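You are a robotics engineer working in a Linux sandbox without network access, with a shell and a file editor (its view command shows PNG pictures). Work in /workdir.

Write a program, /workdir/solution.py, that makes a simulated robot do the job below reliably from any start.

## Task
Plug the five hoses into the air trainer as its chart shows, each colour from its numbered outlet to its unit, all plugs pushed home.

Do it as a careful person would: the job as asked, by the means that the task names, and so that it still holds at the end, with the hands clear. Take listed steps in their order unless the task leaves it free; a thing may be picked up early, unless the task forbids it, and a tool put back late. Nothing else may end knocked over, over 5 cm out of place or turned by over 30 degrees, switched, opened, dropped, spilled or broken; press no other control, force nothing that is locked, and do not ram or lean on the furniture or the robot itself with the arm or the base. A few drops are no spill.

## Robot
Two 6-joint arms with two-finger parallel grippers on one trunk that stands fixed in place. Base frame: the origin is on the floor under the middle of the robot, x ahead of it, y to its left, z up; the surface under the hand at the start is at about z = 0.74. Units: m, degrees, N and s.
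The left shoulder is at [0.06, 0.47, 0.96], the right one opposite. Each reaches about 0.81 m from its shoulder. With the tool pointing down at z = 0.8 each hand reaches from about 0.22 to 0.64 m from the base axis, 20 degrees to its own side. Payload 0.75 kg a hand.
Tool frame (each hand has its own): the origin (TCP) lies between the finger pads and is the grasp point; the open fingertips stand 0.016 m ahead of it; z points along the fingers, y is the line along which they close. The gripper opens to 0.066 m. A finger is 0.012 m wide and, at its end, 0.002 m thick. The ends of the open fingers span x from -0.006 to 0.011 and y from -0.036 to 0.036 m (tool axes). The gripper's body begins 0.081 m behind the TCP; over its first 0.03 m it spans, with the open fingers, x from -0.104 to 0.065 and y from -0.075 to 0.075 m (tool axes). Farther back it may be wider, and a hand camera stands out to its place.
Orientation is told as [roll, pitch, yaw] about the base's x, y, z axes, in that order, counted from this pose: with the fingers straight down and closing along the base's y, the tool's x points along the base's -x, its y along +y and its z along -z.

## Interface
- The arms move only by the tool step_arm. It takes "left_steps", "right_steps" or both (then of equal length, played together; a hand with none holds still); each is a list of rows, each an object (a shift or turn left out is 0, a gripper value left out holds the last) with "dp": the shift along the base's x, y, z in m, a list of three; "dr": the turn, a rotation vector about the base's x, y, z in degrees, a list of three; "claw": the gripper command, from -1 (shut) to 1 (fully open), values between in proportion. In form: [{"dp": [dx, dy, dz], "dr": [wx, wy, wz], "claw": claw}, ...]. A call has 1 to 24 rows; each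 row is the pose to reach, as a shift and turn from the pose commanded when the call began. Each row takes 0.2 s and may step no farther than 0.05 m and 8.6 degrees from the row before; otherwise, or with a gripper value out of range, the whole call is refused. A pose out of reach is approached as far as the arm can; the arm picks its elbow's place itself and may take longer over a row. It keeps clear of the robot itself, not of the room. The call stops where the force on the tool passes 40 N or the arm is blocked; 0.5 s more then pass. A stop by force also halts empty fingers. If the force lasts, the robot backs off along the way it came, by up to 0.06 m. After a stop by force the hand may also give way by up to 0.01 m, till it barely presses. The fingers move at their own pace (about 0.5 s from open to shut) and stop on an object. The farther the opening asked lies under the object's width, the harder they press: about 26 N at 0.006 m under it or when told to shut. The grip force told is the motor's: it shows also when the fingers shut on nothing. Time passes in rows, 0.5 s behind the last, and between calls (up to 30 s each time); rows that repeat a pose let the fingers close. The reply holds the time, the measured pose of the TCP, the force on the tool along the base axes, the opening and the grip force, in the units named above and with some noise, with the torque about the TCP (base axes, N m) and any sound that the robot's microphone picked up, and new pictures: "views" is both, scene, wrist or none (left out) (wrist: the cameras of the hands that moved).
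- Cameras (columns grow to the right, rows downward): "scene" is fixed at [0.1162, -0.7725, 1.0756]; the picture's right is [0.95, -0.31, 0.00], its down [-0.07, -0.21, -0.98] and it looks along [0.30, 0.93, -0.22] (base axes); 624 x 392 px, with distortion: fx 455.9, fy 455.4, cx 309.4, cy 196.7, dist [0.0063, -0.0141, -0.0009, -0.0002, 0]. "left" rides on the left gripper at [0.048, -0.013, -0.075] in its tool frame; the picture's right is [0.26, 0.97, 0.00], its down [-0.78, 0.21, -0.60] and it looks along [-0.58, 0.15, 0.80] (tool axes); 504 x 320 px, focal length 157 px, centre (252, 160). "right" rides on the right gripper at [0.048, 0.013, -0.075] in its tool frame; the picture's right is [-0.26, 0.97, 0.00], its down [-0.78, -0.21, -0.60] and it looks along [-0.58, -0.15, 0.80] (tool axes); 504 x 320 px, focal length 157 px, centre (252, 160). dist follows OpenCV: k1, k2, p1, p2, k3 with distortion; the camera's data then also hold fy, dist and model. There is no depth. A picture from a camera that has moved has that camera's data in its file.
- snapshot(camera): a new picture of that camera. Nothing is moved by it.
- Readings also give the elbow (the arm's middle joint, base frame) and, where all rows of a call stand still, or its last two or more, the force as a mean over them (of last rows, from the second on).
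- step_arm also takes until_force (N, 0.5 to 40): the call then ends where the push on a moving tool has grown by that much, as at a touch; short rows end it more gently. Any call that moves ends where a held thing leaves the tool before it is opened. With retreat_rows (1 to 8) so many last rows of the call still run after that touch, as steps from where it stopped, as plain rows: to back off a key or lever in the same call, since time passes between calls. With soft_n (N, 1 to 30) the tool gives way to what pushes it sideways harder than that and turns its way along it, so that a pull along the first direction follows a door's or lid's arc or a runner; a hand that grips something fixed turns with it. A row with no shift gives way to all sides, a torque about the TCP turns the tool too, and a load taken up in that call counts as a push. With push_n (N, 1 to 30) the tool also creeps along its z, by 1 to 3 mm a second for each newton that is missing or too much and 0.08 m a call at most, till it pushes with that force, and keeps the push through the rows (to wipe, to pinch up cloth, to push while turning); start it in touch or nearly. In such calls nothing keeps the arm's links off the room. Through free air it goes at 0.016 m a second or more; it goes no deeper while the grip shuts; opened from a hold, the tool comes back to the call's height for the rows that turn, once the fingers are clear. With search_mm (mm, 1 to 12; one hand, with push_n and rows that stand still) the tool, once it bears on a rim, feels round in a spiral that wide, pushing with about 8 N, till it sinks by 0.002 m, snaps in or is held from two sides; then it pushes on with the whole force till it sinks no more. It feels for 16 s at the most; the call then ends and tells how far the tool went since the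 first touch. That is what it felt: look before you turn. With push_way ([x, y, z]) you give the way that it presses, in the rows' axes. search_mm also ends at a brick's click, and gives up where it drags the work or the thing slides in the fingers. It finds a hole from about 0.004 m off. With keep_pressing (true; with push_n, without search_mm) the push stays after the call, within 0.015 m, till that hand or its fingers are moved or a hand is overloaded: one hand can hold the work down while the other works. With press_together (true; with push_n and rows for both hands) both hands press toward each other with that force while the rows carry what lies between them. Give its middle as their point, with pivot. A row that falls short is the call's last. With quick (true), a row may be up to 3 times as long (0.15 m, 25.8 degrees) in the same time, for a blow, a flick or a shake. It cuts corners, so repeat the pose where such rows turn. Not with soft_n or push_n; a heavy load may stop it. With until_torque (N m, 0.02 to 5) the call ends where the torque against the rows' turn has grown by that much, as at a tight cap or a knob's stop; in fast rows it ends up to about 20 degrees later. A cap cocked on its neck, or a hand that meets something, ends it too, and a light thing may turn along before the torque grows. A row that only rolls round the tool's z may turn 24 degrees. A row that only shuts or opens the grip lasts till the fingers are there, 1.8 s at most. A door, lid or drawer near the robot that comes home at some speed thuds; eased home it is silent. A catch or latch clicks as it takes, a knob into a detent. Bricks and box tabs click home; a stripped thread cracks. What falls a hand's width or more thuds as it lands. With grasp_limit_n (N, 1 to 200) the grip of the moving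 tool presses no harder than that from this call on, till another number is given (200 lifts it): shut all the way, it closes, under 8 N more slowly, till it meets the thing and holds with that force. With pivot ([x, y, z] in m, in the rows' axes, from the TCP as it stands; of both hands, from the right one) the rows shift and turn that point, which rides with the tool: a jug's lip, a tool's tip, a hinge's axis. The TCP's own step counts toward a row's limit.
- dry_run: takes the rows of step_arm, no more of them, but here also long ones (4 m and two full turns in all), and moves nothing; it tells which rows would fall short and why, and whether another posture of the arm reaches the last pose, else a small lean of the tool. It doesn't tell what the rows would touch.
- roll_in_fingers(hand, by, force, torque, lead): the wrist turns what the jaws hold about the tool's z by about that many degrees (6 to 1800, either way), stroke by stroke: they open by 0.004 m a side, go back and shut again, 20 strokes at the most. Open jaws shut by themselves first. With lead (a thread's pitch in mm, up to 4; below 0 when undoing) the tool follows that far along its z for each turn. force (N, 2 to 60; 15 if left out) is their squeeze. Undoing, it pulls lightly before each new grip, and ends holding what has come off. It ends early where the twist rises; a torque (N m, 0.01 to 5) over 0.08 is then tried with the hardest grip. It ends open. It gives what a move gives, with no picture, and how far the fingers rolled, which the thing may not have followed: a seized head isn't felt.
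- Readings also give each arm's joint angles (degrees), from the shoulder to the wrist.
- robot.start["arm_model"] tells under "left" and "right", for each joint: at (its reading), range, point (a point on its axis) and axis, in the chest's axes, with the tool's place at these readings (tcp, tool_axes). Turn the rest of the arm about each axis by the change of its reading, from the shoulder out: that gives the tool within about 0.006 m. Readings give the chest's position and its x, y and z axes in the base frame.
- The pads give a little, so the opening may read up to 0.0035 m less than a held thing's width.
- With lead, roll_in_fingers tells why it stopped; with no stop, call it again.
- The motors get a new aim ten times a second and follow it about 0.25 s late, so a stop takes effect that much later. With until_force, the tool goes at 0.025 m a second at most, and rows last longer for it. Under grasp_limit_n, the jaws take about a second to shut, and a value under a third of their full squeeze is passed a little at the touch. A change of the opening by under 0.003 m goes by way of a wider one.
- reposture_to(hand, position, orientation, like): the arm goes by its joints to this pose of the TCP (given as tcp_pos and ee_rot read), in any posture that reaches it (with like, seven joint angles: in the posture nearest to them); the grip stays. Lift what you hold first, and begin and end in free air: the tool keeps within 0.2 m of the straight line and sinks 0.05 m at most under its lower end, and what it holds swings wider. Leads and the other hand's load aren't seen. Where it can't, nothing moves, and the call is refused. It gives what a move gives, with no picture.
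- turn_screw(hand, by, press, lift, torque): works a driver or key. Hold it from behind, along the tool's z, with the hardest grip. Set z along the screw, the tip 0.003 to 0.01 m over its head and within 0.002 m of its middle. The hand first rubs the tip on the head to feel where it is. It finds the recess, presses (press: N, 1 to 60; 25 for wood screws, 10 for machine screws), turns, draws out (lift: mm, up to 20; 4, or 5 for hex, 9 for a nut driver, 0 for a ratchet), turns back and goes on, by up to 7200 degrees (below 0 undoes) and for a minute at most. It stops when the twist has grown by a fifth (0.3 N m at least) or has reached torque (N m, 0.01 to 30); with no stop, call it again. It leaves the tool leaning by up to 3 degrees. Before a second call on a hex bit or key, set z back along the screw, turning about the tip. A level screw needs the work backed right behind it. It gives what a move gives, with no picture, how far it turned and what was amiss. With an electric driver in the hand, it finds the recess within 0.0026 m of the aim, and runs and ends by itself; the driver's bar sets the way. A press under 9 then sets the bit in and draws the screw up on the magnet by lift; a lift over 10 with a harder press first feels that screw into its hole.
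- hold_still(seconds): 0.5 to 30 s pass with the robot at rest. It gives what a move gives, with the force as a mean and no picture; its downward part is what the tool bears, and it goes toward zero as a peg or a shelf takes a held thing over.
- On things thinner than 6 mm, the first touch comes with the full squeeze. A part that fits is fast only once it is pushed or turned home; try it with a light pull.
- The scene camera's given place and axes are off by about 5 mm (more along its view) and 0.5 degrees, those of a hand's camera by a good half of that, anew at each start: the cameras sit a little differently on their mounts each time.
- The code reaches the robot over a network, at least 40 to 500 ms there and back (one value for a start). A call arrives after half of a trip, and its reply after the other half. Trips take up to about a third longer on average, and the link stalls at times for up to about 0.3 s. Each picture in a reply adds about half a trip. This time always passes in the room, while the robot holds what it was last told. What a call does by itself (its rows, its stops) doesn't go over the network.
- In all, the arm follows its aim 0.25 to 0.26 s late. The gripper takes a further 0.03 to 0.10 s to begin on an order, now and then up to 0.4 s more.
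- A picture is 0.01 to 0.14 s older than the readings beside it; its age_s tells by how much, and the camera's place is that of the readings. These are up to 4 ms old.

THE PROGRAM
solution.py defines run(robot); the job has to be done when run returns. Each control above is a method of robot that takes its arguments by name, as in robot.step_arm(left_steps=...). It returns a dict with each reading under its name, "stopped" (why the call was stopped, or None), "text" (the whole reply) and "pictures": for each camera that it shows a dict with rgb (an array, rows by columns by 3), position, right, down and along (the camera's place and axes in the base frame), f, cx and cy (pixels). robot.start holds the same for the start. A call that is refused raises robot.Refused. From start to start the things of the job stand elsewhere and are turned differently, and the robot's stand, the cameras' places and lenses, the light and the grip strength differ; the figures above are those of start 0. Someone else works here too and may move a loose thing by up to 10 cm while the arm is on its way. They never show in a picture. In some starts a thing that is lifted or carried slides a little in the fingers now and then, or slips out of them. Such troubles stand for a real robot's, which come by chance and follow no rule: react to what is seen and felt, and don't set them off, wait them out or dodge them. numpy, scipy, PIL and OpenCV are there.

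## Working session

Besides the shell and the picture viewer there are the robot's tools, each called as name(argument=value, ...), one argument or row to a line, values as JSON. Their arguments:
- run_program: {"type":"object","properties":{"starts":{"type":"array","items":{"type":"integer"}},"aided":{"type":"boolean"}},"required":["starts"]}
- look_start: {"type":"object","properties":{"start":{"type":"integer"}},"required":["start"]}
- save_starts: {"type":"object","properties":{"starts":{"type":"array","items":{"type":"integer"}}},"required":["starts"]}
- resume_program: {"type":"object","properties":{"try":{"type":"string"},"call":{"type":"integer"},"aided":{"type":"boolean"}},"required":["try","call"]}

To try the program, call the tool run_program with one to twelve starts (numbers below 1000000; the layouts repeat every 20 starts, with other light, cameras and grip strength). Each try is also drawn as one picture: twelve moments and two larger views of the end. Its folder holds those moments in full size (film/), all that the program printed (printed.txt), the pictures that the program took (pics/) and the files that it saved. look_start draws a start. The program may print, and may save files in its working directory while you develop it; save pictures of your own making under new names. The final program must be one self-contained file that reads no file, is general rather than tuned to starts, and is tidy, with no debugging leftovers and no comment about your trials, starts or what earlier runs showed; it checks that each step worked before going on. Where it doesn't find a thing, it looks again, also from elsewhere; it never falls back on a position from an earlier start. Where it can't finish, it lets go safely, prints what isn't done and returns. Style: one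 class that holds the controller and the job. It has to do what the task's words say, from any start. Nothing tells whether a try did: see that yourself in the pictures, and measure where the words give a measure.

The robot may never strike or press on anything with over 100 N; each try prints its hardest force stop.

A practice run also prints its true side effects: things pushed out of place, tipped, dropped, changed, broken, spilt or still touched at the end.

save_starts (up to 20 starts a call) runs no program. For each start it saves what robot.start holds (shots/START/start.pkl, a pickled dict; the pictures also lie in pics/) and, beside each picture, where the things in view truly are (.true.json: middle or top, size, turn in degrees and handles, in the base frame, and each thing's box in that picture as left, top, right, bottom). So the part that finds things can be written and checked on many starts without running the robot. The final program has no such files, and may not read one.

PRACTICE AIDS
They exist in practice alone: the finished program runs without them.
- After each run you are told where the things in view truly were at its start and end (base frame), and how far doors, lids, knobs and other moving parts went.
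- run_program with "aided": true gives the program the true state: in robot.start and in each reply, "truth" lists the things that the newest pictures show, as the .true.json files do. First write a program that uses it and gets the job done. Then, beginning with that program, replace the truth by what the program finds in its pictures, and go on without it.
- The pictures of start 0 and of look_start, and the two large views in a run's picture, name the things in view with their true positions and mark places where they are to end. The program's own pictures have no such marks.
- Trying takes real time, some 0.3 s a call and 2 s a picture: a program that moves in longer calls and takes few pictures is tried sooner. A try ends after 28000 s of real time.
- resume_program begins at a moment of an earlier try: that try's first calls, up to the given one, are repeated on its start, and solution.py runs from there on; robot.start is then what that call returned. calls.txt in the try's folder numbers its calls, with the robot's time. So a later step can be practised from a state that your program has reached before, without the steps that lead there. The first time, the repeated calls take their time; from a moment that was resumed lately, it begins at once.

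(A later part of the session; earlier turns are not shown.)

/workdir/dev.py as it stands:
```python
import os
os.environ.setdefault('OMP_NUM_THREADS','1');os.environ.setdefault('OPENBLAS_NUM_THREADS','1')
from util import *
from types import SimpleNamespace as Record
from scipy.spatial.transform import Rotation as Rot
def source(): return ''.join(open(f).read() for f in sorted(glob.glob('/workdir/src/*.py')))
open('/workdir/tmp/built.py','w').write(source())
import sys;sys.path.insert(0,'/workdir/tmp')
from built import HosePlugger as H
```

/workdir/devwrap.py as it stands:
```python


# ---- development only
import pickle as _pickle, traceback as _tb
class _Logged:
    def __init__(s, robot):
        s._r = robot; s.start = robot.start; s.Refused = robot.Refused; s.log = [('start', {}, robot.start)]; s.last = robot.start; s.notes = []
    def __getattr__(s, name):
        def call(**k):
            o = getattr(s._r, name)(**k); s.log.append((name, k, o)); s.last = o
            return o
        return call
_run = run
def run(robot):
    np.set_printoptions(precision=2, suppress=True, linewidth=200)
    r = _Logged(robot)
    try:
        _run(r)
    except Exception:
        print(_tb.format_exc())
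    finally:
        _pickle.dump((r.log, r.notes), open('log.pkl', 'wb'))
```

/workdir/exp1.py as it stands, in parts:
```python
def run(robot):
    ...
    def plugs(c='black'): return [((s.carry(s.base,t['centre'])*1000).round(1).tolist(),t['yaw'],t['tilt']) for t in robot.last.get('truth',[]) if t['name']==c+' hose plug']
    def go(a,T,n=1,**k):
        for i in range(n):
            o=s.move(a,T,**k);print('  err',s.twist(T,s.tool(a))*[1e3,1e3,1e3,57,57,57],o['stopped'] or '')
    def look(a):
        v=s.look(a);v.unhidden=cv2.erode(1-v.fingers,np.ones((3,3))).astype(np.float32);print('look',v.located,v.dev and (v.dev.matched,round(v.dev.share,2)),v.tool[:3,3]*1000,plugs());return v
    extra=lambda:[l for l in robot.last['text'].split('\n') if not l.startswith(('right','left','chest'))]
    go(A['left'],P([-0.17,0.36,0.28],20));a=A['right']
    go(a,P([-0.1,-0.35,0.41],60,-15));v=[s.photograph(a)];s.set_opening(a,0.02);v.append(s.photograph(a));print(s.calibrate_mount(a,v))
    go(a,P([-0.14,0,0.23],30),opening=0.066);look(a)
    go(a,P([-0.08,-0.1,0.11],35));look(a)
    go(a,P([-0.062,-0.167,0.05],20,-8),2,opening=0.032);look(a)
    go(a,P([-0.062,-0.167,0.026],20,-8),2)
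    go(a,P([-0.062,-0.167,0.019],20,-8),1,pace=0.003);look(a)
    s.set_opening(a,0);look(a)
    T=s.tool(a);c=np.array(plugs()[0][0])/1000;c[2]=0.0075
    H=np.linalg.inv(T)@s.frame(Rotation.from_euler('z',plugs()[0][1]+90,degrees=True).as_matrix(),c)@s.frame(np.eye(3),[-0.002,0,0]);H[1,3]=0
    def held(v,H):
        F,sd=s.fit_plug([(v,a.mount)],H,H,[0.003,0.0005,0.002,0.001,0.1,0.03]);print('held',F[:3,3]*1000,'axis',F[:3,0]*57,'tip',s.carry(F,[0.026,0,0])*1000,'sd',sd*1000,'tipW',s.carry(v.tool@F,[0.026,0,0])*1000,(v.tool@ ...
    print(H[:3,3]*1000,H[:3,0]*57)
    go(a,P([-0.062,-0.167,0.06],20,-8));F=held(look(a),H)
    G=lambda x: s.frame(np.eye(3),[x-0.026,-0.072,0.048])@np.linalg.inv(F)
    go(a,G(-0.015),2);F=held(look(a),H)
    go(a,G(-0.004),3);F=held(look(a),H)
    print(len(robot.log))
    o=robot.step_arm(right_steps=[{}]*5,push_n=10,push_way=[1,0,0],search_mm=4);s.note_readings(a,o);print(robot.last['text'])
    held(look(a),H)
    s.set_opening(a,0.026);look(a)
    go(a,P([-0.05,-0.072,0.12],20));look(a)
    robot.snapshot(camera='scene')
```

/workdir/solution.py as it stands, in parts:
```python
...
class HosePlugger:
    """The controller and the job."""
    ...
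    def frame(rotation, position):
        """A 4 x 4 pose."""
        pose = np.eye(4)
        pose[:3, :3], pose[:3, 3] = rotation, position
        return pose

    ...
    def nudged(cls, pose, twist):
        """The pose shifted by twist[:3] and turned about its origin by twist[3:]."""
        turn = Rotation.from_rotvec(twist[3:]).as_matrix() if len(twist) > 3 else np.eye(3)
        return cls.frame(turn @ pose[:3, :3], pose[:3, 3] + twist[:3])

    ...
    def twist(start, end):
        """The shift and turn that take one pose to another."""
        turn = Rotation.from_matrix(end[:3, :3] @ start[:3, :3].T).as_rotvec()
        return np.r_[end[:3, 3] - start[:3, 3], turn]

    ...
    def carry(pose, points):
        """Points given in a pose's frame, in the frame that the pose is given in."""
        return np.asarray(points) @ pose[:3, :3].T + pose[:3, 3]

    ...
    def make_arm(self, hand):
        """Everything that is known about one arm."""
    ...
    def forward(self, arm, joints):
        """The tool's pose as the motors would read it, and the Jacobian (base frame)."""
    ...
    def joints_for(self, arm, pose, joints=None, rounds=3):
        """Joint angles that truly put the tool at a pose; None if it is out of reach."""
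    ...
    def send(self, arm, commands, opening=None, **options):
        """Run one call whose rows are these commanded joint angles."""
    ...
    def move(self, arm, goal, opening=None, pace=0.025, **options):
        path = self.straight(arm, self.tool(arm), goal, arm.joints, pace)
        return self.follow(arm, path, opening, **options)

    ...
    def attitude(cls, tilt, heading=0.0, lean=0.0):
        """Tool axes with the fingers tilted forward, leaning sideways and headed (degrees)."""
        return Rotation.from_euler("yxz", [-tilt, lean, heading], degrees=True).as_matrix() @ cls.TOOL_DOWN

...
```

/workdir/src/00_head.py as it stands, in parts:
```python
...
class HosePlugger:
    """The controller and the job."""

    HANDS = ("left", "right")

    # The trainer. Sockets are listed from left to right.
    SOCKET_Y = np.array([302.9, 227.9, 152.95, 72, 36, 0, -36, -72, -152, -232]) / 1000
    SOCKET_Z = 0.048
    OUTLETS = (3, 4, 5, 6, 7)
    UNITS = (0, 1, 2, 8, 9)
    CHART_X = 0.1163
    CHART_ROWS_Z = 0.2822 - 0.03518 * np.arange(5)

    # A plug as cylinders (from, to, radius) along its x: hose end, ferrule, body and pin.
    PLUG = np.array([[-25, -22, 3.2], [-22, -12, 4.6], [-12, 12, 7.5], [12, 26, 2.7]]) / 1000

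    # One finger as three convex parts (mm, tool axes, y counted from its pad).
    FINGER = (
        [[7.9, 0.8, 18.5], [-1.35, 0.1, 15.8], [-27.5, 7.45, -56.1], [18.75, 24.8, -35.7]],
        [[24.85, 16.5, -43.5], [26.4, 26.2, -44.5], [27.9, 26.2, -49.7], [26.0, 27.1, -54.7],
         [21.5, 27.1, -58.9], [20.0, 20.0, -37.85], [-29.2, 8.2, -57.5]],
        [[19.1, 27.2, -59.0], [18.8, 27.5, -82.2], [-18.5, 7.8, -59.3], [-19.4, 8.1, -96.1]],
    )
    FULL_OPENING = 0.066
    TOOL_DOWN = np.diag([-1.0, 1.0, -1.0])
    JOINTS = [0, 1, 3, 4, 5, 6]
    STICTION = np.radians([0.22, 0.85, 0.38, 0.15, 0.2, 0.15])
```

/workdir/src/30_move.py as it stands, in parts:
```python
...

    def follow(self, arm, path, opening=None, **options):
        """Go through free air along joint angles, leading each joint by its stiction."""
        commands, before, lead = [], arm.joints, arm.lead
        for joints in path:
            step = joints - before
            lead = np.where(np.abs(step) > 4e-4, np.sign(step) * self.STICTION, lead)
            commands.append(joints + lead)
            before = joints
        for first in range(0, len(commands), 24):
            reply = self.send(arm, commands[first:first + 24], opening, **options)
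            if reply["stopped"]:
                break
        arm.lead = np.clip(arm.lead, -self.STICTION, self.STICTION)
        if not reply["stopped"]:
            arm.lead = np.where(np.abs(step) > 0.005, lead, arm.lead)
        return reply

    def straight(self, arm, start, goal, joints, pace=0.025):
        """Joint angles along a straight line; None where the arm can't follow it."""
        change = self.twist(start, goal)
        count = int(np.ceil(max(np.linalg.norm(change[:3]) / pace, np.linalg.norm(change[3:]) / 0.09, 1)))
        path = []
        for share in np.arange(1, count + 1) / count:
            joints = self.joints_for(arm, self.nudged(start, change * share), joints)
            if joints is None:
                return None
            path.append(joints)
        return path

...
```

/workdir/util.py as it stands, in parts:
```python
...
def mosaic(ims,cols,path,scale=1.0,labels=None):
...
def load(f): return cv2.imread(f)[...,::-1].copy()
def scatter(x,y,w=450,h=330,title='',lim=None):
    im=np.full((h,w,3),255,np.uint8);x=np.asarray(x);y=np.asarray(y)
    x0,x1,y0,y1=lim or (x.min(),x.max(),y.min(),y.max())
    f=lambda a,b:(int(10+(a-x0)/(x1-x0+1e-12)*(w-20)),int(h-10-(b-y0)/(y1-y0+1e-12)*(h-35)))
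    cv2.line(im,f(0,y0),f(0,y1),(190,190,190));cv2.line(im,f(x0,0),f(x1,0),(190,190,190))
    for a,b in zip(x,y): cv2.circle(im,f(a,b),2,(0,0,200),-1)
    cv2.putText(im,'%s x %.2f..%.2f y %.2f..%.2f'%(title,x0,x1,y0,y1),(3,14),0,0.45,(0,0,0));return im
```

```bash
cd /workdir; cat > exp2.py <<'EOF'


def run(robot):
    s=HosePlugger.__new__(HosePlugger);s.robot=robot;r=np.random.default_rng(0)
    s.base=np.eye(4);S=np.radians([.15,.75,.29,.07,.1,.1])
    P=lambda p,*a: s.frame(s.attitude(*a),p)
    A={h:s.make_arm(h) for h in s.HANDS}
    for a in A.values(): a.lead=np.zeros(6);s.move(a,P([0.35,a.side*0.3,1.02],20))
    for a in A.values():
      for k,y in enumerate((0.25,0.02)):
        s.move(a,P([0.42,a.side*y,0.86],20));s.send(a,[a.joints+a.lead]*3);q0=a.joints
        for i in range(30):
            d=r.normal(0,1,6)*np.radians([.15,.15,.2,.4,.3,.4])-0.3*(a.joints-q0)
            c=a.joints+d+np.sign(d)*S;before=(a.joints,a.lead.copy())
            s.send(a,[c]*2);q1=a.joints
            if i%3==0: s.send(a,[c]*3)
            robot.notes.append((a.name,k,before[0],before[1],c,q1,a.joints,s.forward(a,a.joints)[1]))
            m=a.joints-before[0];a.lead=np.where(np.abs(m)>np.radians([.06,.06,.1,.2,.15,.2]),np.sign(m)*S,np.clip(a.lead,-S,S))
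      s.move(a,P([0.35,a.side*0.3,1.02],20))
EOF
cat src/*.py exp2.py devwrap.py > solution.py
cat > stiff.py <<'EOF'
from dev import *
from scipy.optimize import least_squares
np.set_printoptions(precision=2)
ims=[]
for f in sorted(glob.glob('runs/013*/log.pkl')):
  log,NN=pickle.load(open(f,'rb'))
  for h in ('left','right'):
   for k in (0,1):
    N=[n for n in NN if n[:2]==(h,k)];J=N[0][7]
    C=np.degrees(np.cumsum([n[4]-n[2]-n[3] for n in N],0)+N[0][2]);Q=np.degrees([n[6] for n in N]);Q1=np.degrees([n[5] for n in N])
    U=C[1:]-Q[:-1];L=(C-Q)[1:]
    def res(p): return L-(p[:6]+np.clip(U-p[:6],-p[6:],p[6:]))
    W=np.radians(1)*J.T*[1e3,1e3,1e3,200,200,200]
    p=least_squares(lambda p:(res(p)@W).ravel(),np.r_[L.mean(0),.15,.75,.3,.1,.1,.1]).x;r=res(p)
    c=np.radians(r)@J.T*[1e3,1e3,1e3,57.3,57.3,57.3]
    print(f[5:16],h,k,p[6:],'cart',c.std(0),'creep',(np.radians(Q-Q1)[::3]@J.T).std(0)[:3]*1e3)
    if len(ims)<12 and k==1: ims+=[scatter(U[:,j]-p[j],L[:,j]-p[j],h=250,title=str(j)) for j in range(3)]
mosaic(ims,3,'tmp/m.png')
EOF
```

```text
(no output)
```

run_program(
  starts=[3,4,16],
  aided=true,
)

```text
start 3: the program ran to its end; ended at 190 s after 172 calls; force stops 0; side effects: none; picture: runs/013_start3/film.png
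truly, at the start (base frame, m): green trainer hose middle [0.361, 0.018, 0.749]; green hose plug middle [0.428, 0.105, 0.747], turned -59.0 degrees; green hose plug middle [0.456, 0.059, 0.747], turned -59.0 degrees; yellow trainer hose middle [0.342, -0.205, 0.744]; yellow hose plug middle [0.424, -0.126, 0.747], turned -81.0 degrees; yellow hose plug middle [0.432, -0.179, 0.747], turned -81.0 degrees; red trainer hose middle [0.311, 0.164, 0.744]; red hose plug middle [0.41, 0.219, 0.747], turned -96.0 degrees; red hose plug middle [0.404, 0.165, 0.747], turned -96.0 degrees; blue trainer hose middle [0.317, -0.03, 0.744]; blue hose plug middle [0.427, -0.008, 0.747], turned -114.0 degrees; blue hose plug middle [0.406, -0.057, 0.747], turned -114.0 degrees; black trainer hose middle [0.363, -0.362, 0.744]; black hose plug middle [0.432, -0.272, 0.747], turned -73.0 degrees; black hose plug middle [0.448, -0.324, 0.747], turned -73.0 degrees; caddy end piece middle [0.485, 0.363, 0.83], turned -90.0 degrees
truly, at the end (base frame, m): green trainer hose middle [0.361, 0.018, 0.749]; green hose plug middle [0.428, 0.105, 0.747], turned -59.0 degrees; green hose plug middle [0.456, 0.059, 0.747], turned -59.0 degrees; yellow trainer hose middle [0.342, -0.205, 0.744]; yellow hose plug middle [0.424, -0.126, 0.747], turned -81.0 degrees; yellow hose plug middle [0.432, -0.179, 0.747], turned -81.0 degrees; red trainer hose middle [0.311, 0.164, 0.744]; red hose plug middle [0.41, 0.219, 0.747], turned -96.0 degrees; red hose plug middle [0.404, 0.165, 0.747], turned -96.0 degrees; blue trainer hose middle [0.317, -0.03, 0.744]; blue hose plug middle [0.427, -0.008, 0.747], turned -114.0 degrees; blue hose plug middle [0.406, -0.057, 0.747], turned -114.0 degrees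; black trainer hose middle [0.363, -0.362, 0.744]; black hose plug middle [0.432, -0.272, 0.747], turned -73.0 degrees; black hose plug middle [0.448, -0.324, 0.747], turned -73.0 degrees; caddy end piece middle [0.485, 0.363, 0.83], turned -90.0 degrees

start 4: the program ran to its end; ended at 214 s after 172 calls; force stops 0; side effects: none; picture: runs/013_start4/film.png
truly, at the start (base frame, m): green trainer hose middle [0.338, 0.165, 0.744]; green hose plug middle [0.44, 0.211, 0.747], turned -102.0 degrees; green hose plug middle [0.43, 0.158, 0.747], turned -101.0 degrees; yellow trainer hose middle [0.307, -0.047, 0.747]; yellow hose plug middle [0.421, -0.034, 0.747], turned -118.0 degrees; yellow hose plug middle [0.393, -0.082, 0.747], turned -119.0 degrees; red trainer hose middle [0.253, 0.198, 0.744]; red hose plug middle [0.325, 0.289, 0.747], turned -72.0 degrees; red hose plug middle [0.342, 0.228, 0.747], turned -77.0 degrees; blue trainer hose middle [0.313, 0.006, 0.746]; blue hose plug middle [0.407, 0.068, 0.748], turned -91.0 degrees; blue hose plug middle [0.403, 0.024, 0.748], turned -87.0 degrees; black trainer hose middle [0.311, -0.202, 0.744]; black hose plug middle [0.421, -0.175, 0.747], turned -112.0 degrees; black hose plug middle [0.401, -0.225, 0.747], turned -112.0 degrees; caddy end piece middle [0.435, 0.463, 0.83], turned -90.0 degrees
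truly, at the end (base frame, m): green trainer hose middle [0.338, 0.165, 0.744]; green hose plug middle [0.44, 0.211, 0.747], turned -102.0 degrees; green hose plug middle [0.43, 0.158, 0.747], turned -101.0 degrees; yellow trainer hose middle [0.307, -0.047, 0.747]; yellow hose plug middle [0.421, -0.034, 0.747], turned -118.0 degrees; yellow hose plug middle [0.393, -0.082, 0.747], turned -119.0 degrees; red trainer hose middle [0.253, 0.198, 0.744]; red hose plug middle [0.325, 0.289, 0.747], turned -72.0 degrees; red hose plug middle [0.342, 0.228, 0.747], turned -77.0 degrees; blue trainer hose middle [0.313, 0.006, 0.746]; blue hose plug middle [0.407, 0.068, 0.748], turned -91.0 degrees; blue hose plug middle [0.403, 0.024, 0.748], turned -87.0 degrees; black trainer hose middle [0.311, -0.202, 0.744]; black hose plug middle [0.421, -0.175, 0.747], turned -112.0 degrees; black hose plug middle [0.401, -0.225, 0.747], turned -112.0 degrees; caddy end piece middle [0.435, 0.463, 0.83], turned -90.0 degrees

start 16: the program ran to its end; ended at 220 s after 172 calls; force stops 0; side effects: none; picture: runs/013_start16/film.png
truly, at the start (base frame, m): green trainer hose middle [0.404, 0.161, 0.744]; green hose plug middle [0.502, 0.217, 0.747], turned -95.0 degrees; green hose plug middle [0.497, 0.163, 0.747], turned -95.0 degrees; yellow trainer hose middle [0.331, -0.047, 0.744]; yellow hose plug middle [0.438, -0.011, 0.747], turned -107.0 degrees; yellow hose plug middle [0.423, -0.063, 0.747], turned -107.0 degrees; red trainer hose middle [0.37, 0.247, 0.744]; red hose plug middle [0.412, 0.352, 0.747], turned -58.0 degrees; red hose plug middle [0.441, 0.306, 0.747], turned -57.0 degrees; blue trainer hose middle [0.36, 0.048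, 0.744]; blue hose plug middle [0.45, 0.116, 0.747], turned -88.0 degrees; blue hose plug middle [0.452, 0.062, 0.747], turned -88.0 degrees; black trainer hose middle [0.371, -0.154, 0.744]; black hose plug middle [0.484, -0.155, 0.747], turned -125.0 degrees; black hose plug middle [0.452, -0.199, 0.747], turned -125.0 degrees
truly, at the end (base frame, m): green trainer hose middle [0.404, 0.161, 0.744]; green hose plug middle [0.502, 0.217, 0.747], turned -95.0 degrees; green hose plug middle [0.497, 0.163, 0.747], turned -95.0 degrees; yellow trainer hose middle [0.331, -0.047, 0.744]; yellow hose plug middle [0.438, -0.011, 0.747], turned -107.0 degrees; yellow hose plug middle [0.423, -0.063, 0.747], turned -107.0 degrees; red trainer hose middle [0.37, 0.247, 0.744]; red hose plug middle [0.412, 0.352, 0.747], turned -58.0 degrees; red hose plug middle [0.441, 0.306, 0.747], turned -57.0 degrees; blue trainer hose middle [0.36, 0.048, 0.744]; blue hose plug middle [0.45, 0.116, 0.747], turned -88.0 degrees; blue hose plug middle [0.452, 0.062, 0.747], turned -88.0 degrees; black trainer hose middle [0.371, -0.154, 0.744]; black hose plug middle [0.484, -0.155, 0.747], turned -125.0 degrees; black hose plug middle [0.452, -0.199, 0.747], turned -125.0 degrees; caddy end piece middle [0.485, 0.463, 0.83], turned -90.0 degrees
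```

```bash
cd /workdir; python stiff.py
```

```text
013_start16 left 0 [0.16 0.67 0.35 0.11 0.08 0.08] cart [0.46 0.62 0.59 0.17 0.14 0.14] creep [0.28 0.34 0.4 ]
013_start16 left 1 [0.19 0.84 0.24 0.11 0.07 0.13] cart [0.47 0.64 0.85 0.14 0.12 0.1 ] creep [0.28 0.33 0.53]
013_start16 right 0 [0.14 0.67 0.34 0.09 0.06 0.11] cart [0.67 0.55 0.55 0.1  0.11 0.14] creep [0.15 0.25 0.23]
013_start16 right 1 [ 0.12  0.97  0.37  0.08 -0.    0.09] cart [0.73 1.17 1.52 0.21 0.14 0.12] creep [0.15 0.19 0.31]
013_start3/ left 0 [0.17 0.66 0.41 0.11 0.11 0.09] cart [0.49 0.54 0.48 0.12 0.13 0.19] creep [0.27 0.18 0.46]
013_start3/ left 1 [0.18 0.89 0.33 0.16 0.12 0.14] cart [0.45 0.51 1.02 0.14 0.11 0.12] creep [0.15 0.13 0.32]
013_start3/ right 0 [0.18 0.68 0.32 0.05 0.13 0.05] cart [0.47 0.37 0.47 0.13 0.14 0.12] creep [0.17 0.12 0.17]
013_start3/ right 1 [0.18 0.88 0.28 0.17 0.12 0.11] cart [0.43 0.68 1.1  0.16 0.11 0.14] creep [0.24 0.22 0.31]
013_start4/ left 0 [0.16 0.7  0.4  0.15 0.08 0.08] cart [0.56 0.4  0.48 0.14 0.15 0.15] creep [0.21 0.15 0.3 ]
013_start4/ left 1 [0.16 0.92 0.41 0.12 0.07 0.11] cart [0.43 0.5  0.94 0.15 0.12 0.15] creep [0.22 0.19 0.37]
013_start4/ right 0 [0.16 0.68 0.34 0.1  0.14 0.18] cart [0.45 0.46 0.49 0.14 0.15 0.11] creep [0.2  0.21 0.2 ]
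013_start4/ right 1 [0.16 0.9  0.26 0.12 0.04 0.17] cart [0.42 0.47 0.9  0.13 0.12 0.13] creep [0.16 0.2  0.32]
```

View /workdir/tmp/m.png

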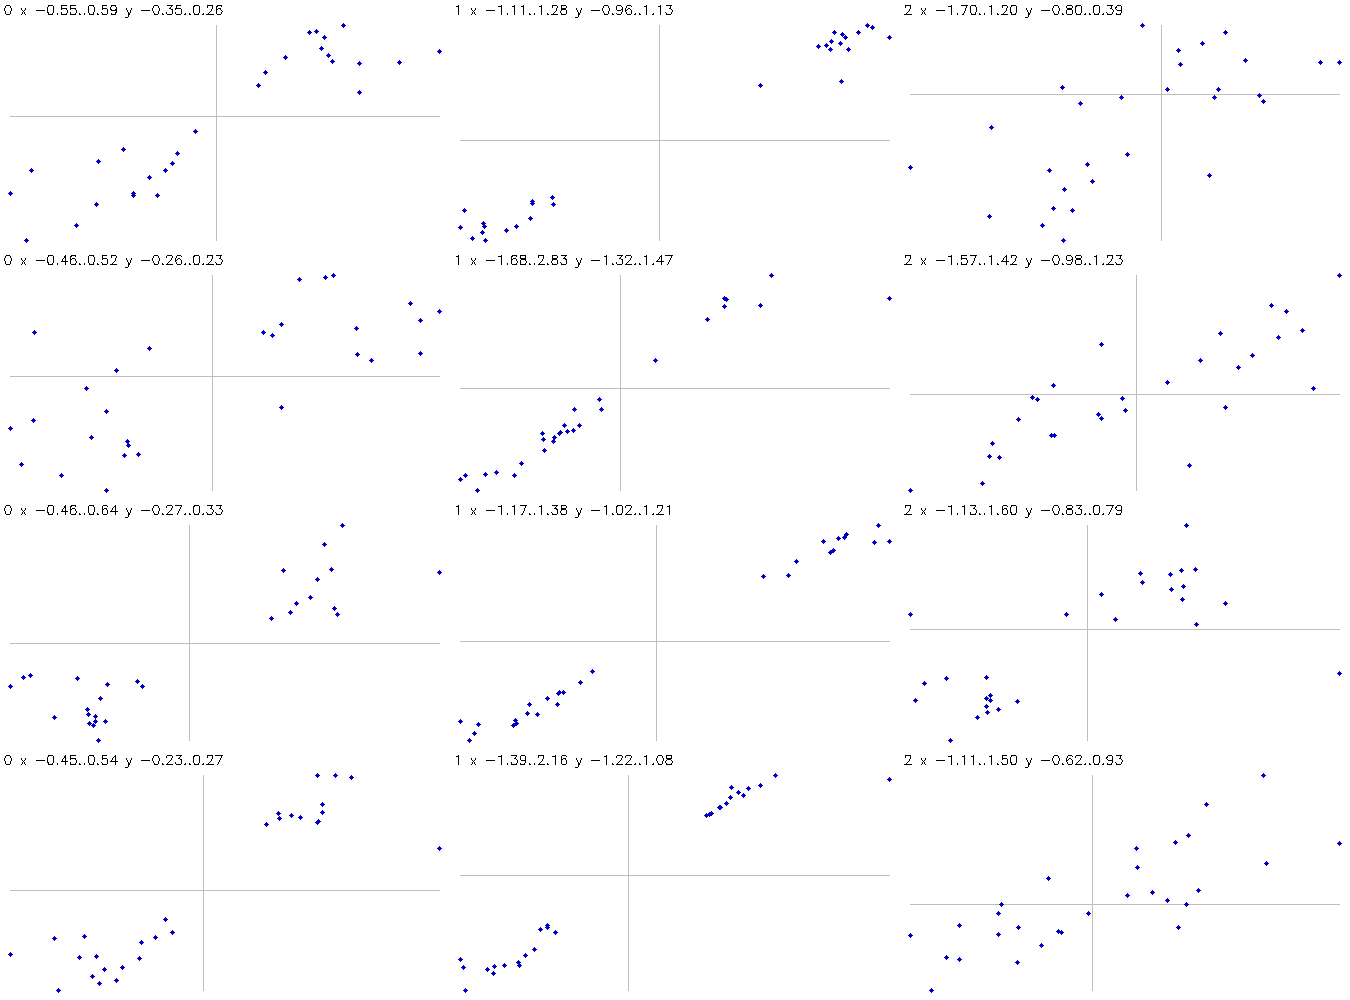

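```bash
cd /workdir
python - <<'EOF'
import re
p='src/00_head.py';t=open(p).read()
t=t.replace("    STICTION = np.radians([0.22, 0.85, 0.38, 0.15, 0.2, 0.15])\n","    STIFFNESS = np.array([70.0, 250.0, 300.0, 85.0, 130.0, 15.0])\n");open(p,'w').write(t)
p='src/30_move.py';t=open(p).read()
a=t.index('    def follow');b=t.index('    def straight')
t=t[:a]+'''    def stiction(self, arm, joints):
        """How far each joint's command must lead before the joint gives way."""
        reach = np.linalg.norm(self.forward(arm, joints)[0][:2, 3] - arm.points[0, :2])
        return np.radians([0.16, 0.08 + 1.42 * reach, 0.34, 0.11, 0.09, 0.11])

    def follow(self, arm, path, opening=None, **options):
        """Go through free air along joint angles, leading each joint by its stiction."""
        commands, before, lead = [], arm.joints, arm.lead
        for joints in path:
            step = joints - before
            lead = np.where(np.abs(step) > 4e-4, np.sign(step) * self.stiction(arm, joints), lead)
            commands.append(joints + lead)
            before = joints
        commands.append(commands[-1])
        for first in range(0, len(commands), 24):
            reply = self.send(arm, commands[first:first + 24], opening, **options)
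            if reply["stopped"]:
                return reply
        band = self.stiction(arm, arm.joints)
        slid = (arm.joints - (before - step)) * np.sign(step) > np.radians([0.06, 0.06, 0.12, 0.2, 0.15, 0.2])
        arm.lead = np.where(slid, lead, np.clip(arm.lead, -0.9 * band, 0.9 * band))
        return reply

    def trim(self, arm, goal, point, slack, tries=6):
        """Creep until a point that rides with the tool is within slack (x, y, z) of its goal."""
        for _ in range(tries):
            tool = self.tool(arm)
            miss = np.r_[self.carry(goal, point) - self.carry(tool, point), self.twist(tool, goal)[3:]]
            if np.linalg.norm(miss[:3] / slack) < 1:
                return True
            jacobian = self.jacobian_at(arm, arm.joints, tool[:3, :3] @ point)
            if np.linalg.norm(miss[:3]) < 0.003:
                jacobian[:, 1] = 0
            weights = 1 / np.r_[slack, np.full(3, 0.06)]
            step = np.linalg.lstsq(np.vstack([jacobian * weights[:, None], np.eye(6) / 0.05]),
                                   np.r_[miss * weights, np.zeros(6)], rcond=None)[0]
            self.follow(arm, [arm.joints + 0.85 * step])
        return False

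    def jacobian_at(self, arm, joints, offset):
        """The Jacobian, in the trainer's axes, of a point at this offset from the TCP."""
        jacobian = np.kron(np.eye(2), self.base[:3, :3]) @ self.forward(arm, joints)[1]
        jacobian[:3] += np.cross(jacobian[3:].T, offset).T
        return jacobian

    def bear(self, arm, goal, force, **options):
        """In contact: make for a pose so that the fingertips would push there with this force."""
        joints = self.joints_for(arm, goal)
        torques = self.jacobian_at(arm, joints, 0.013 * goal[:3, 2])[:3].T @ force
        start = arm.joints + arm.lead
        end = (joints + torques / self.STIFFNESS
               + self.stiction(arm, joints) * np.clip((joints - arm.joints) / 0.001, -1, 1))
        count = 2 + int(np.abs(end - start).max() / 0.02)
        return self.send(arm, list(np.linspace(start, end, count + 1)[1:]) + [end] * 2, **options)

'''+t[b:]
open(p,'w').write(t)
p='exp1.py';t=open(p).read()
a=t.index("    go(a,G(-0.015),2)")
t=t[:a]+'''    def trim(T,p):
        n=len(robot.log);ok=s.trim(a,T,p,[0.0015,0.0005,0.0005]);print('trim',ok,len(robot.log)-n,(s.carry(s.tool(a),p)-s.carry(T,p))*1000)
    F=H;tip=s.carry(F,[0.026,0,0])
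    go(a,G(-0.015),1);trim(G(-0.015),tip);held(look(a),H)
    go(a,G(-0.003),1);trim(G(-0.003),tip);held(look(a),H)
    print(len(robot.log))
    def step(x,f):
        o=s.bear(a,G(x),[f,0,0],views='wrist');print(round(x*1000,1),f,(s.carry(s.tool(a),tip)-[0,-.072,.048])*1000,o.get('right_mean force'),plugs()[:1],extra()[1:])
    for x in (0.002,0.005,0.008,0.011): step(x,0)
    for f in (3,6,9,12,15,18,9,0): step(min(0.014,s.carry(s.tool(a),tip)[0]+0.002),f)
    x0=s.carry(s.tool(a),tip)[0]
    for f in (-2,-4,-6,-8,-10,-12):
        step(x0-0.001,f)
        if s.carry(s.tool(a),tip)[0]<0.003: break
'''
t=t.replace("go(a,P([-0.062,-0.167,0.019],20,-8),1,pace=0.003);look(a)","go(a,P([-0.062,-0.167,0.019],20,-8),1,pace=0.003)").replace("2,opening=0.032);look(a)","2,opening=0.032)")
open(p,'w').write(t)
EOF
cat src/*.py exp1.py devwrap.py > solution.py
```

```text
(no output)
```

run_program(
  starts=[0],
  aided=true,
)

```text
start 0: the program ran to its end; ended at 68 s after 50 calls; force stops 0; side effects: black hose a is still touched; picture: runs/014_start0/film.png
truly, at the start (base frame, m): green trainer hose middle [0.365, 0.045, 0.744]; green hose plug middle [0.411, 0.148, 0.747], turned -59.0 degrees; green hose plug middle [0.438, 0.102, 0.747], turned -59.0 degrees; yellow trainer hose middle [0.297, -0.129, 0.744]; yellow hose plug middle [0.373, -0.046, 0.747], turned -78.0 degrees; yellow hose plug middle [0.385, -0.098, 0.747], turned -78.0 degrees; red trainer hose middle [0.33, 0.221, 0.744]; red hose plug middle [0.398, 0.311, 0.747], turned -72.0 degrees; red hose plug middle [0.414, 0.26, 0.747], turned -72.0 degrees; blue trainer hose middle [0.347, -0.023, 0.746]; blue hose plug middle [0.444, 0.02, 0.747], turned -77.0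 degrees; blue hose plug middle [0.456, -0.034, 0.747], turned -78.0 degrees; black trainer hose middle [0.343, -0.271, 0.744]; black hose plug middle [0.444, -0.22, 0.747], turned -98.0 degrees; black hose plug middle [0.436, -0.273, 0.747], turned -98.0 degrees; caddy end piece middle [0.435, 0.413, 0.83], turned -90.0 degrees
truly, at the end (base frame, m): green trainer hose middle [0.365, 0.045, 0.744]; green hose plug middle [0.411, 0.148, 0.747], turned -59.0 degrees; green hose plug middle [0.438, 0.102, 0.747], turned -59.0 degrees; yellow trainer hose middle [0.297, -0.129, 0.744]; yellow hose plug middle [0.373, -0.046, 0.747], turned -78.0 degrees; yellow hose plug middle [0.385, -0.098, 0.747], turned -78.0 degrees; red trainer hose middle [0.33, 0.221, 0.744]; red hose plug middle [0.398, 0.311, 0.747], turned -72.0 degrees; red hose plug middle [0.414, 0.26, 0.747], turned -72.0 degrees; blue trainer hose middle [0.347, -0.023, 0.746]; blue hose plug middle [0.444, 0.02, 0.747], turned -77.0 degrees; blue hose plug middle [0.456, -0.034, 0.747], turned -78.0 degrees; black trainer hose middle [0.379, -0.186, 0.757]; black hose plug middle [0.488, -0.125, 0.788], turned -89.0 degrees; black hose plug middle [0.456, -0.264, 0.748], turned -141.0 degrees; caddy end piece middle [0.435, 0.413, 0.83], turned -90.0 degrees
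0.08 -0.22 13.94] axis [-52.88  -2.07  21.17] tip [-24.2   -1.16  23.6 ] sd [ 0.52  0.1   0.44  1.   13.91  6.8 ] tipW [ -30.34 -172.71   45.56] [ 56.02 -10.36  -1.8 ]
  err [-0.81  0.19 -3.81 -0.12  0.22 -0.05] 
trim False 6 [ 0.19 -0.51 -0.02]
look True (134, np.float64(0.96)) [-44.87 -72.49  59.91] [([-39.0, -72.0, 48.0], -90.0, 90), ([-48.0, -212.0, 8.0], -134.0, 90)]
held [-0.64 -0.13 14.85] axis [-53.28  -1.57  20.19] tip [-24.94  -0.85  24.06] sd [ 0.54  0.13  0.48  1.   13.29  8.26] tipW [-13.23 -72.73  45.75] [56.99 -0.46 -0.9 ]
  err [-0.52 -0.97  0.51  0.13  0.11 -0.02] 
trim True 4 [ 0.32 -0.43  0.01]
look True (192, np.float64(0.95)) [-32.48 -72.72  60.19] [([-27.0, -73.0, 48.0], -89.0, 90), ([-47.0, -211.0, 8.0], -137.0, 90)]
held [-0.02 -0.17 13.88] axis [-52.82  -1.69  21.35] tip [-24.11  -0.94  23.62] sd [ 0.55  0.13  0.46  1.   13.24  8.32] tipW [ -1.7  -72.92  46.31] [56.97 -0.39 -1.87]
33
2.0 0 [ 0.32  0.66 -0.98] [-2.61, -2.47, 0.69] [([-24.0, -71.0, 47.0], -90.0, 90)] []
5.0 0 [ 0.73  0.78 -1.48] [-8.53, -6.93, 4.33] [([-23.0, -71.0, 47.0], -90.0, 90)] []
8.0 0 [ 1.21  0.93 -2.02] [-10.27, -7.17, 4.64] [([-23.0, -71.0, 46.0], -90.0, 91)] []
11.0 0 [ 1.9   0.76 -5.16] [-11.83, -8.24, 2.63] [([-23.0, -71.0, 44.0], -90.0, 98)] []
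3.9 3 [ 3.45 -0.64 -4.57] [2.75, 4.77, -5.0] [([-21.0, -72.0, 44.0], -89.0, 99)] []
5.5 6 [ 4.26 -0.96 -4.43] [-1.23, 4.03, -6.44] [([-20.0, -73.0, 45.0], -88.0, 99)] []
6.3 9 [ 8.18 -1.35 -1.32] [-5.89, 1.18, -7.27] [([-17.0, -73.0, 47.0], -88.0, 93)] []
10.2 12 [ 9.7  -1.16 -0.87] [-12.68, -2.15, -1.96] [([-15.0, -72.0, 47.0], -89.0, 92)] []
11.7 15 [12.88 -1.28 -0.58] [-12.83, -1.33, -1.93] [([-12.0, -72.0, 47.0], -89.0, 92)] []
14.0 18 [14.73 -1.38 -0.78] [-19.46, -4.17, -0.57] [([-10.0, -72.0, 47.0], -89.0, 92)] ['heard: snap']
14.0 9 [14.64 -1.1  -0.37] [-5.91, 2.42, -2.94] [([-10.0, -72.0, 47.0], -89.0, 92)] []
14.0 0 [14.51 -0.78 -0.32] [3.91, 3.67, -2.11] [([-10.0, -72.0, 47.0], -89.0, 92)] []
13.5 -2 [14.31 -0.66 -0.12] [6.61, 3.02, -6.39] [([-10.0, -72.0, 47.0], -89.0, 92)] []
13.5 -4 [14.21 -0.65 -0.03] [8.91, 2.3, -6.17] [([-10.0, -72.0, 47.0], -89.0, 92)] []
13.5 -6 [13.49 -0.69 -0.27] [8.32, 1.72, -2.99] [([-11.0, -72.0, 47.0], -89.0, 92)] []
13.5 -8 [13.07 -0.56 -0.33] [9.6, 1.3, -4.16] [([-11.0, -72.0, 48.0], -89.0, 91)] []
13.5 -10 [13.02 -0.32 -0.01] [10.8, 1.78, 1.57] [([-11.0, -72.0, 47.0], -89.0, 92)] []
13.5 -12 [12.77 -0.21 -0.06] [6.67, -4.5, 2.04] [([-12.0, -72.0, 48.0], -89.0, 91)] []
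```

```bash
cd /workdir; head -32 runs/014*/printed.txt
```

```text
  err [-1.5   1.    2.9  -0.19  0.2  -0.07] 
  err [-0.8  1.2  1.5 -0.  -0.   0.7] 
True
  err [-2.1  -2.1  -7.7  -1.21  0.09 -0.2 ] 
look True (827, np.float64(1.0)) [-138.24   -3.68  221.39] [([-56.0, -167.0, 7.0], -98.0, 90), ([-64.0, -220.0, 7.0], -98.0, 90)]
  err [ 0.02 -1.92  2.7   0.41  0.08 -0.05] 
look True (389, np.float64(1.0)) [ -79.24 -102.38  113.47] [([-56.0, -167.0, 7.0], -98.0, 90), ([-64.0, -220.0, 7.0], -98.0, 90)]
  err [-0.6  -1.54  1.02  0.13 -0.19 -0.3 ] 
  err [-1.48  0.45 -1.48 -0.03 -0.06 -0.07] 
  err [-0.37  0.39  0.44 -0.15  0.19  0.1 ] 
  err [ 0.42  0.21  0.12  0.18 -0.09  0.05] 
  err [-0.27 -0.29  0.63  0.02  0.06  0.29] 
look False (23, np.float64(1.0)) [ -61.78 -166.99   19.52] [([-56.0, -168.0, 8.0], -99.0, 90), ([-64.0, -220.0, 7.0], -98.0, 90)]
[ 0.47  0.   12.62] [-53.57  -1.12  19.44]
  err [ 0.88  0.03 -0.8   0.07  0.02 -0.36] 
look True (66, np.float64(0.96)) [ -60.66 -167.08   59.45] [([-55.0, -168.0, 47.0], -99.0, 90), ([-63.0, -220.0, 8.0], -101.0, 90)]
held [-0.08 -0.22 13.94] axis [-52.88  -2.07  21.17] tip [-24.2   -1.16  23.6 ] sd [ 0.52  0.1   0.44  1.   13.91  6.8 ] tipW [ -30.34 -172.71   45.56] [ 56.02 -10.36  -1.8 ]
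  err [-0.81  0.19 -3.81 -0.12  0.22 -0.05] 
trim False 6 [ 0.19 -0.51 -0.02]
look True (134, np.float64(0.96)) [-44.87 -72.49  59.91] [([-39.0, -72.0, 48.0], -90.0, 90), ([-48.0, -212.0, 8.0], -134.0, 90)]
held [-0.64 -0.13 14.85] axis [-53.28  -1.57  20.19] tip [-24.94  -0.85  24.06] sd [ 0.54  0.13  0.48  1.   13.29  8.26] tipW [-13.23 -72.73  45.75] [56.99 -0.46 -0.9 ]
  err [-0.52 -0.97  0.51  0.13  0.11 -0.02] 
trim True 4 [ 0.32 -0.43  0.01]
look True (192, np.float64(0.95)) [-32.48 -72.72  60.19] [([-27.0, -73.0, 48.0], -89.0, 90), ([-47.0, -211.0, 8.0], -137.0, 90)]
held [-0.02 -0.17 13.88] axis [-52.82  -1.69  21.35] tip [-24.11  -0.94  23.62] sd [ 0.55  0.13  0.46  1.   13.24  8.32] tipW [ -1.7  -72.92  46.31] [56.97 -0.39 -1.87]
33
2.0 0 [ 0.32  0.66 -0.98] [-2.61, -2.47, 0.69] [([-24.0, -71.0, 47.0], -90.0, 90)] []
5.0 0 [ 0.73  0.78 -1.48] [-8.53, -6.93, 4.33] [([-23.0, -71.0, 47.0], -90.0, 90)] []
8.0 0 [ 1.21  0.93 -2.02] [-10.27, -7.17, 4.64] [([-23.0, -71.0, 46.0], -90.0, 91)] []
11.0 0 [ 1.9   0.76 -5.16] [-11.83, -8.24, 2.63] [([-23.0, -71.0, 44.0], -90.0, 98)] []
3.9 3 [ 3.45 -0.64 -4.57] [2.75, 4.77, -5.0] [([-21.0, -72.0, 44.0], -89.0, 99)] []
5.5 6 [ 4.26 -0.96 -4.43] [-1.23, 4.03, -6.44] [([-20.0, -73.0, 45.0], -88.0, 99)] []
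```

```bash
cd /workdir
python - <<'EOF'
p='exp1.py';t=open(p).read()
a=t.index("    def step(x,f)")
t=t[:a]+'''    here=lambda:(s.carry(s.tool(a),tip)-[0,-.072,.048])
    for i in range(22):
        d=np.r_[0,s.random.uniform(-1,1,2)*0.002]*(i>0);N=lambda x:s.nudged(G(x),d)
        s.move(a,N(-0.004));s.move(a,N(-0.002));s.trim(a,N(-0.0015),tip,[0.001,0.0007,0.0007],3)
        r=[here()*1000]
        for f in (1,3,5,7):
            o=s.bear(a,N(max(here()[0],0)+0.001),[f,0,0],**({'views':'wrist'} if f==7 else {}));r.append(here()*1000)
        print(*[x.round(1) for x in [d[1:]*1000]+r],plugs()[0]);robot.notes.append((len(robot.log)-1,s.tool(a),a.mount,F))
        for f in (0,-3,-6,-9,-12):
            s.bear(a,N(here()[0]-0.003),[f,0,0])
            if here()[0]<0.001: break
        s.bear(a,N(-0.004),[0,0,0])
'''
open(p,'w').write(t)
EOF
cat src/*.py exp1.py devwrap.py > solution.py
```

```text
(no output)
```

run_program(
  starts=[0],
  aided=true,
)

```text
start 0: the program ran to its end; ended at 362 s after 271 calls; force stops 0; side effects: black hose a is still touched; picture: runs/015_start0/film.png
truly, at the start (base frame, m): green trainer hose middle [0.365, 0.045, 0.744]; green hose plug middle [0.411, 0.148, 0.747], turned -59.0 degrees; green hose plug middle [0.438, 0.102, 0.747], turned -59.0 degrees; yellow trainer hose middle [0.297, -0.129, 0.744]; yellow hose plug middle [0.373, -0.046, 0.747], turned -78.0 degrees; yellow hose plug middle [0.385, -0.098, 0.747], turned -78.0 degrees; red trainer hose middle [0.33, 0.221, 0.744]; red hose plug middle [0.398, 0.311, 0.747], turned -72.0 degrees; red hose plug middle [0.414, 0.26, 0.747], turned -72.0 degrees; blue trainer hose middle [0.347, -0.023, 0.746]; blue hose plug middle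 [0.444, 0.02, 0.747], turned -77.0 degrees; blue hose plug middle [0.456, -0.034, 0.747], turned -78.0 degrees; black trainer hose middle [0.343, -0.271, 0.744]; black hose plug middle [0.444, -0.22, 0.747], turned -98.0 degrees; black hose plug middle [0.436, -0.273, 0.747], turned -98.0 degrees; caddy end piece middle [0.435, 0.413, 0.83], turned -90.0 degrees
truly, at the end (base frame, m): green trainer hose middle [0.365, 0.045, 0.744]; green hose plug middle [0.411, 0.148, 0.747], turned -59.0 degrees; green hose plug middle [0.438, 0.102, 0.747], turned -59.0 degrees; yellow trainer hose middle [0.297, -0.129, 0.744]; yellow hose plug middle [0.373, -0.046, 0.747], turned -78.0 degrees; yellow hose plug middle [0.385, -0.098, 0.747], turned -78.0 degrees; red trainer hose middle [0.33, 0.221, 0.744]; red hose plug middle [0.398, 0.311, 0.747], turned -72.0 degrees; red hose plug middle [0.414, 0.26, 0.747], turned -72.0 degrees; blue trainer hose middle [0.347, -0.023, 0.746]; blue hose plug middle [0.444, 0.02, 0.747], turned -77.0 degrees; blue hose plug middle [0.456, -0.034, 0.747], turned -78.0 degrees; black trainer hose middle [0.371, -0.195, 0.756]; black hose plug middle [0.47, -0.126, 0.787], turned -89.0 degrees; black hose plug middle [0.461, -0.257, 0.748], turned -131.0 degrees; caddy end piece middle [0.435, 0.413, 0.83], turned -90.0 degrees
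5  0.4] [ 1.9 -0.7  0.4] ([-23.0, -72.0, 49.0], -90.0, 90)
[-0.6  1.6] [-1.6 -0.7  1.4] [ 1.  -1.1  0.7] [ 2.1 -0.6  0.2] [ 2.  -0.6  0.8] [ 2.1 -0.7  0.8] ([-22.0, -72.0, 49.0], -90.0, 89)
[-1.2 -0.3] [-0.4 -0.1  0.6] [ 1.4 -1.5 -0.5] [ 2.3 -0.4 -0.2] [ 4.9 -0.5  0.2] [ 7.8 -0.6  0. ] ([-17.0, -72.0, 48.0], -89.0, 90)
[-1.7 -0.8] [-1.7 -1.2 -0.6] [ 1.  -1.2 -1. ] [ 2.3 -0.6 -0.1] [ 4.8 -0.5  0. ] [ 8.4 -0.7  0.2] ([-16.0, -72.0, 48.0], -89.0, 90)
[ 0.2 -1.6] [-1.9  0.6 -2.1] [ 1.3 -0.3 -1.4] [ 1.7 -0.1 -1.3] [ 2.2 -0.1 -0.7] [ 4.9 -0.6 -0.8] ([-20.0, -72.0, 47.0], -90.0, 91)
[0.3 0.8] [-1.1  0.6  1.2] [ 1.6 -0.8  0.2] [ 2.7 -0.5 -0.8] [ 3.4 -0.5 -0.7] [ 5.  -0.8  0.6] ([-20.0, -72.0, 49.0], -90.0, 89)
[-1.3 -1.8] [-1.2 -1.7 -2. ] [ 0.8 -1.4 -1.5] [ 1.  -1.3 -1.8] [ 1.  -1.3 -2. ] [ 1.  -1.4 -2. ] ([-24.0, -73.0, 46.0], -90.0, 88)
[ 0.1 -0.2] [-0.7  0.8 -0.3] [ 1.2 -0.2 -0.7] [ 2.  -0.9  0. ] [ 4.2 -0.6  0.5] [ 7.6 -0.7  0.3] ([-17.0, -72.0, 48.0], -89.0, 89)
[0.7 1.3] [-1.5  0.5  1.8] [ 1.3 -1.6  0.9] [ 2.9 -0.5  0.5] [ 4.3 -0.5  0.5] [ 6.8 -0.7  0.6] ([-18.0, -72.0, 48.0], -89.0, 89)
[0.2 1.9] [-0.9  0.4  2.2] [ 1.1 -1.9  1.2] [ 2.1 -1.   0.8] [ 2.4 -0.7  1. ] [ 5.  -0.8  0.5] ([-20.0, -72.0, 49.0], -89.0, 89)
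[ 1.9 -0.2] [-1.4  1.7 -0.4] [ 0.4  2.6 -1. ] [ 0.7  2.6 -0.8] [ 0.8  2.4 -0.6] [ 0.8  2.4 -0.5] ([-24.0, -69.0, 48.0], -90.0, 89)
[1.3 1. ] [-1.8  1.8  0.9] [ 1.8 -0.6 -0.6] [ 3.4 -0.5  0.8] [ 6.3 -0.6  0.5] [ 9.  -0.5  0.5] ([-16.0, -72.0, 48.0], -90.0, 89)
[0.4 1. ] [-0.6  1.7  3.3] [0.4 1.6 1.9] [ 3.1 -0.6  0.6] [ 4.6 -0.6  0.5] [ 7.6 -0.5  0.7] ([-17.0, -72.0, 48.0], -89.0, 89)
[0.9 1.1] [-1.4  0.9  0.9] [1.9 0.6 1. ] [ 3.9 -0.5  0.7] [ 5.  -0.6  0.6] [ 7.7 -0.7  0.4] ([-17.0, -72.0, 48.0], -90.0, 89)
[1.7 1.3] [-0.7  0.6  0.9] [0.8 2.6 3. ] [0.7 3.3 1.9] [0.7 2.8 1.7] [0.8 2.2 1.8] ([-24.0, -69.0, 50.0], -90.0, 89)
[ 0.2 -0.6] [-1.4  0.1 -0.8] [ 0.9 -1.  -1.4] [ 3.1 -0.5  0.8] [ 5.3 -0.7  0.4] [ 8.5 -0.8  0.4] ([-16.0, -72.0, 48.0], -89.0, 89)
[ 1.8 -1.6] [-2.2  1.5 -1.6] [ 1.3  0.2 -2. ] [ 1.5  0.3 -2. ] [ 1.8  0.4 -1.9] [ 1.7  0.3 -1.9] ([-23.0, -71.0, 47.0], -90.0, 91)
[0.6 1.7] [-0.8  1.2  1.7] [0.8 1.3 2.6] [1.  1.3 2. ] [1.1 1.3 2.1] [1.1 1.1 2.2] ([-24.0, -71.0, 51.0], -90.0, 91)
[0.5 0.5] [-1.8  0.3  0.7] [ 2.2 -0.6 -0.2] [ 4.1 -0.6 -1. ] [ 4.5 -0.7 -0.9] [ 5.2 -0.6 -0.5] ([-19.0, -72.0, 48.0], -90.0, 91)
[-0.5 -0.3] [-1.3 -1.8 -0.7] [ 1.2 -1.3 -0.5] [ 2.5 -0.4 -0.6] [ 4.2 -0.6 -0.6] [ 5.9 -0.8 -0.6] ([-19.0, -72.0, 48.0], -89.0, 91)
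```

```bash
cd /workdir; tail -22 runs/015*/printed.txt | head -8
```

```text
[ 0. -0.] [-1.4 -0.2 -0.6] [ 1.8 -0.3 -1. ] [ 3.6 -0.2 -0.7] [ 6.4 -0.3 -0.6] [ 8.4 -0.5 -0.6] ([-16.0, -72.0, 48.0], -90.0, 91)
[0.2 1.8] [-1.3  0.5  2.3] [0.3 0.3 2.3] [0.4 0.7 2.2] [0.4 0.8 2. ] [0.7 0.9 1.8] ([-24.0, -71.0, 50.0], -90.0, 91)
[-1.5 -0. ] [-0.8 -1.3  0.2] [ 1.5 -1.3 -0.1] [ 1.6 -0.6  0.6] [ 1.8 -0.5  0.4] [ 1.9 -0.7  0.4] ([-23.0, -72.0, 49.0], -90.0, 90)
[-0.6  1.6] [-1.6 -0.7  1.4] [ 1.  -1.1  0.7] [ 2.1 -0.6  0.2] [ 2.  -0.6  0.8] [ 2.1 -0.7  0.8] ([-22.0, -72.0, 49.0], -90.0, 89)
[-1.2 -0.3] [-0.4 -0.1  0.6] [ 1.4 -1.5 -0.5] [ 2.3 -0.4 -0.2] [ 4.9 -0.5  0.2] [ 7.8 -0.6  0. ] ([-17.0, -72.0, 48.0], -89.0, 90)
[-1.7 -0.8] [-1.7 -1.2 -0.6] [ 1.  -1.2 -1. ] [ 2.3 -0.6 -0.1] [ 4.8 -0.5  0. ] [ 8.4 -0.7  0.2] ([-16.0, -72.0, 48.0], -89.0, 90)
[ 0.2 -1.6] [-1.9  0.6 -2.1] [ 1.3 -0.3 -1.4] [ 1.7 -0.1 -1.3] [ 2.2 -0.1 -0.7] [ 4.9 -0.6 -0.8] ([-20.0, -72.0, 47.0], -90.0, 91)
[0.3 0.8] [-1.1  0.6  1.2] [ 1.6 -0.8  0.2] [ 2.7 -0.5 -0.8] [ 3.4 -0.5 -0.7] [ 5.  -0.8  0.6] ([-20.0, -72.0, 49.0], -90.0, 89)
```

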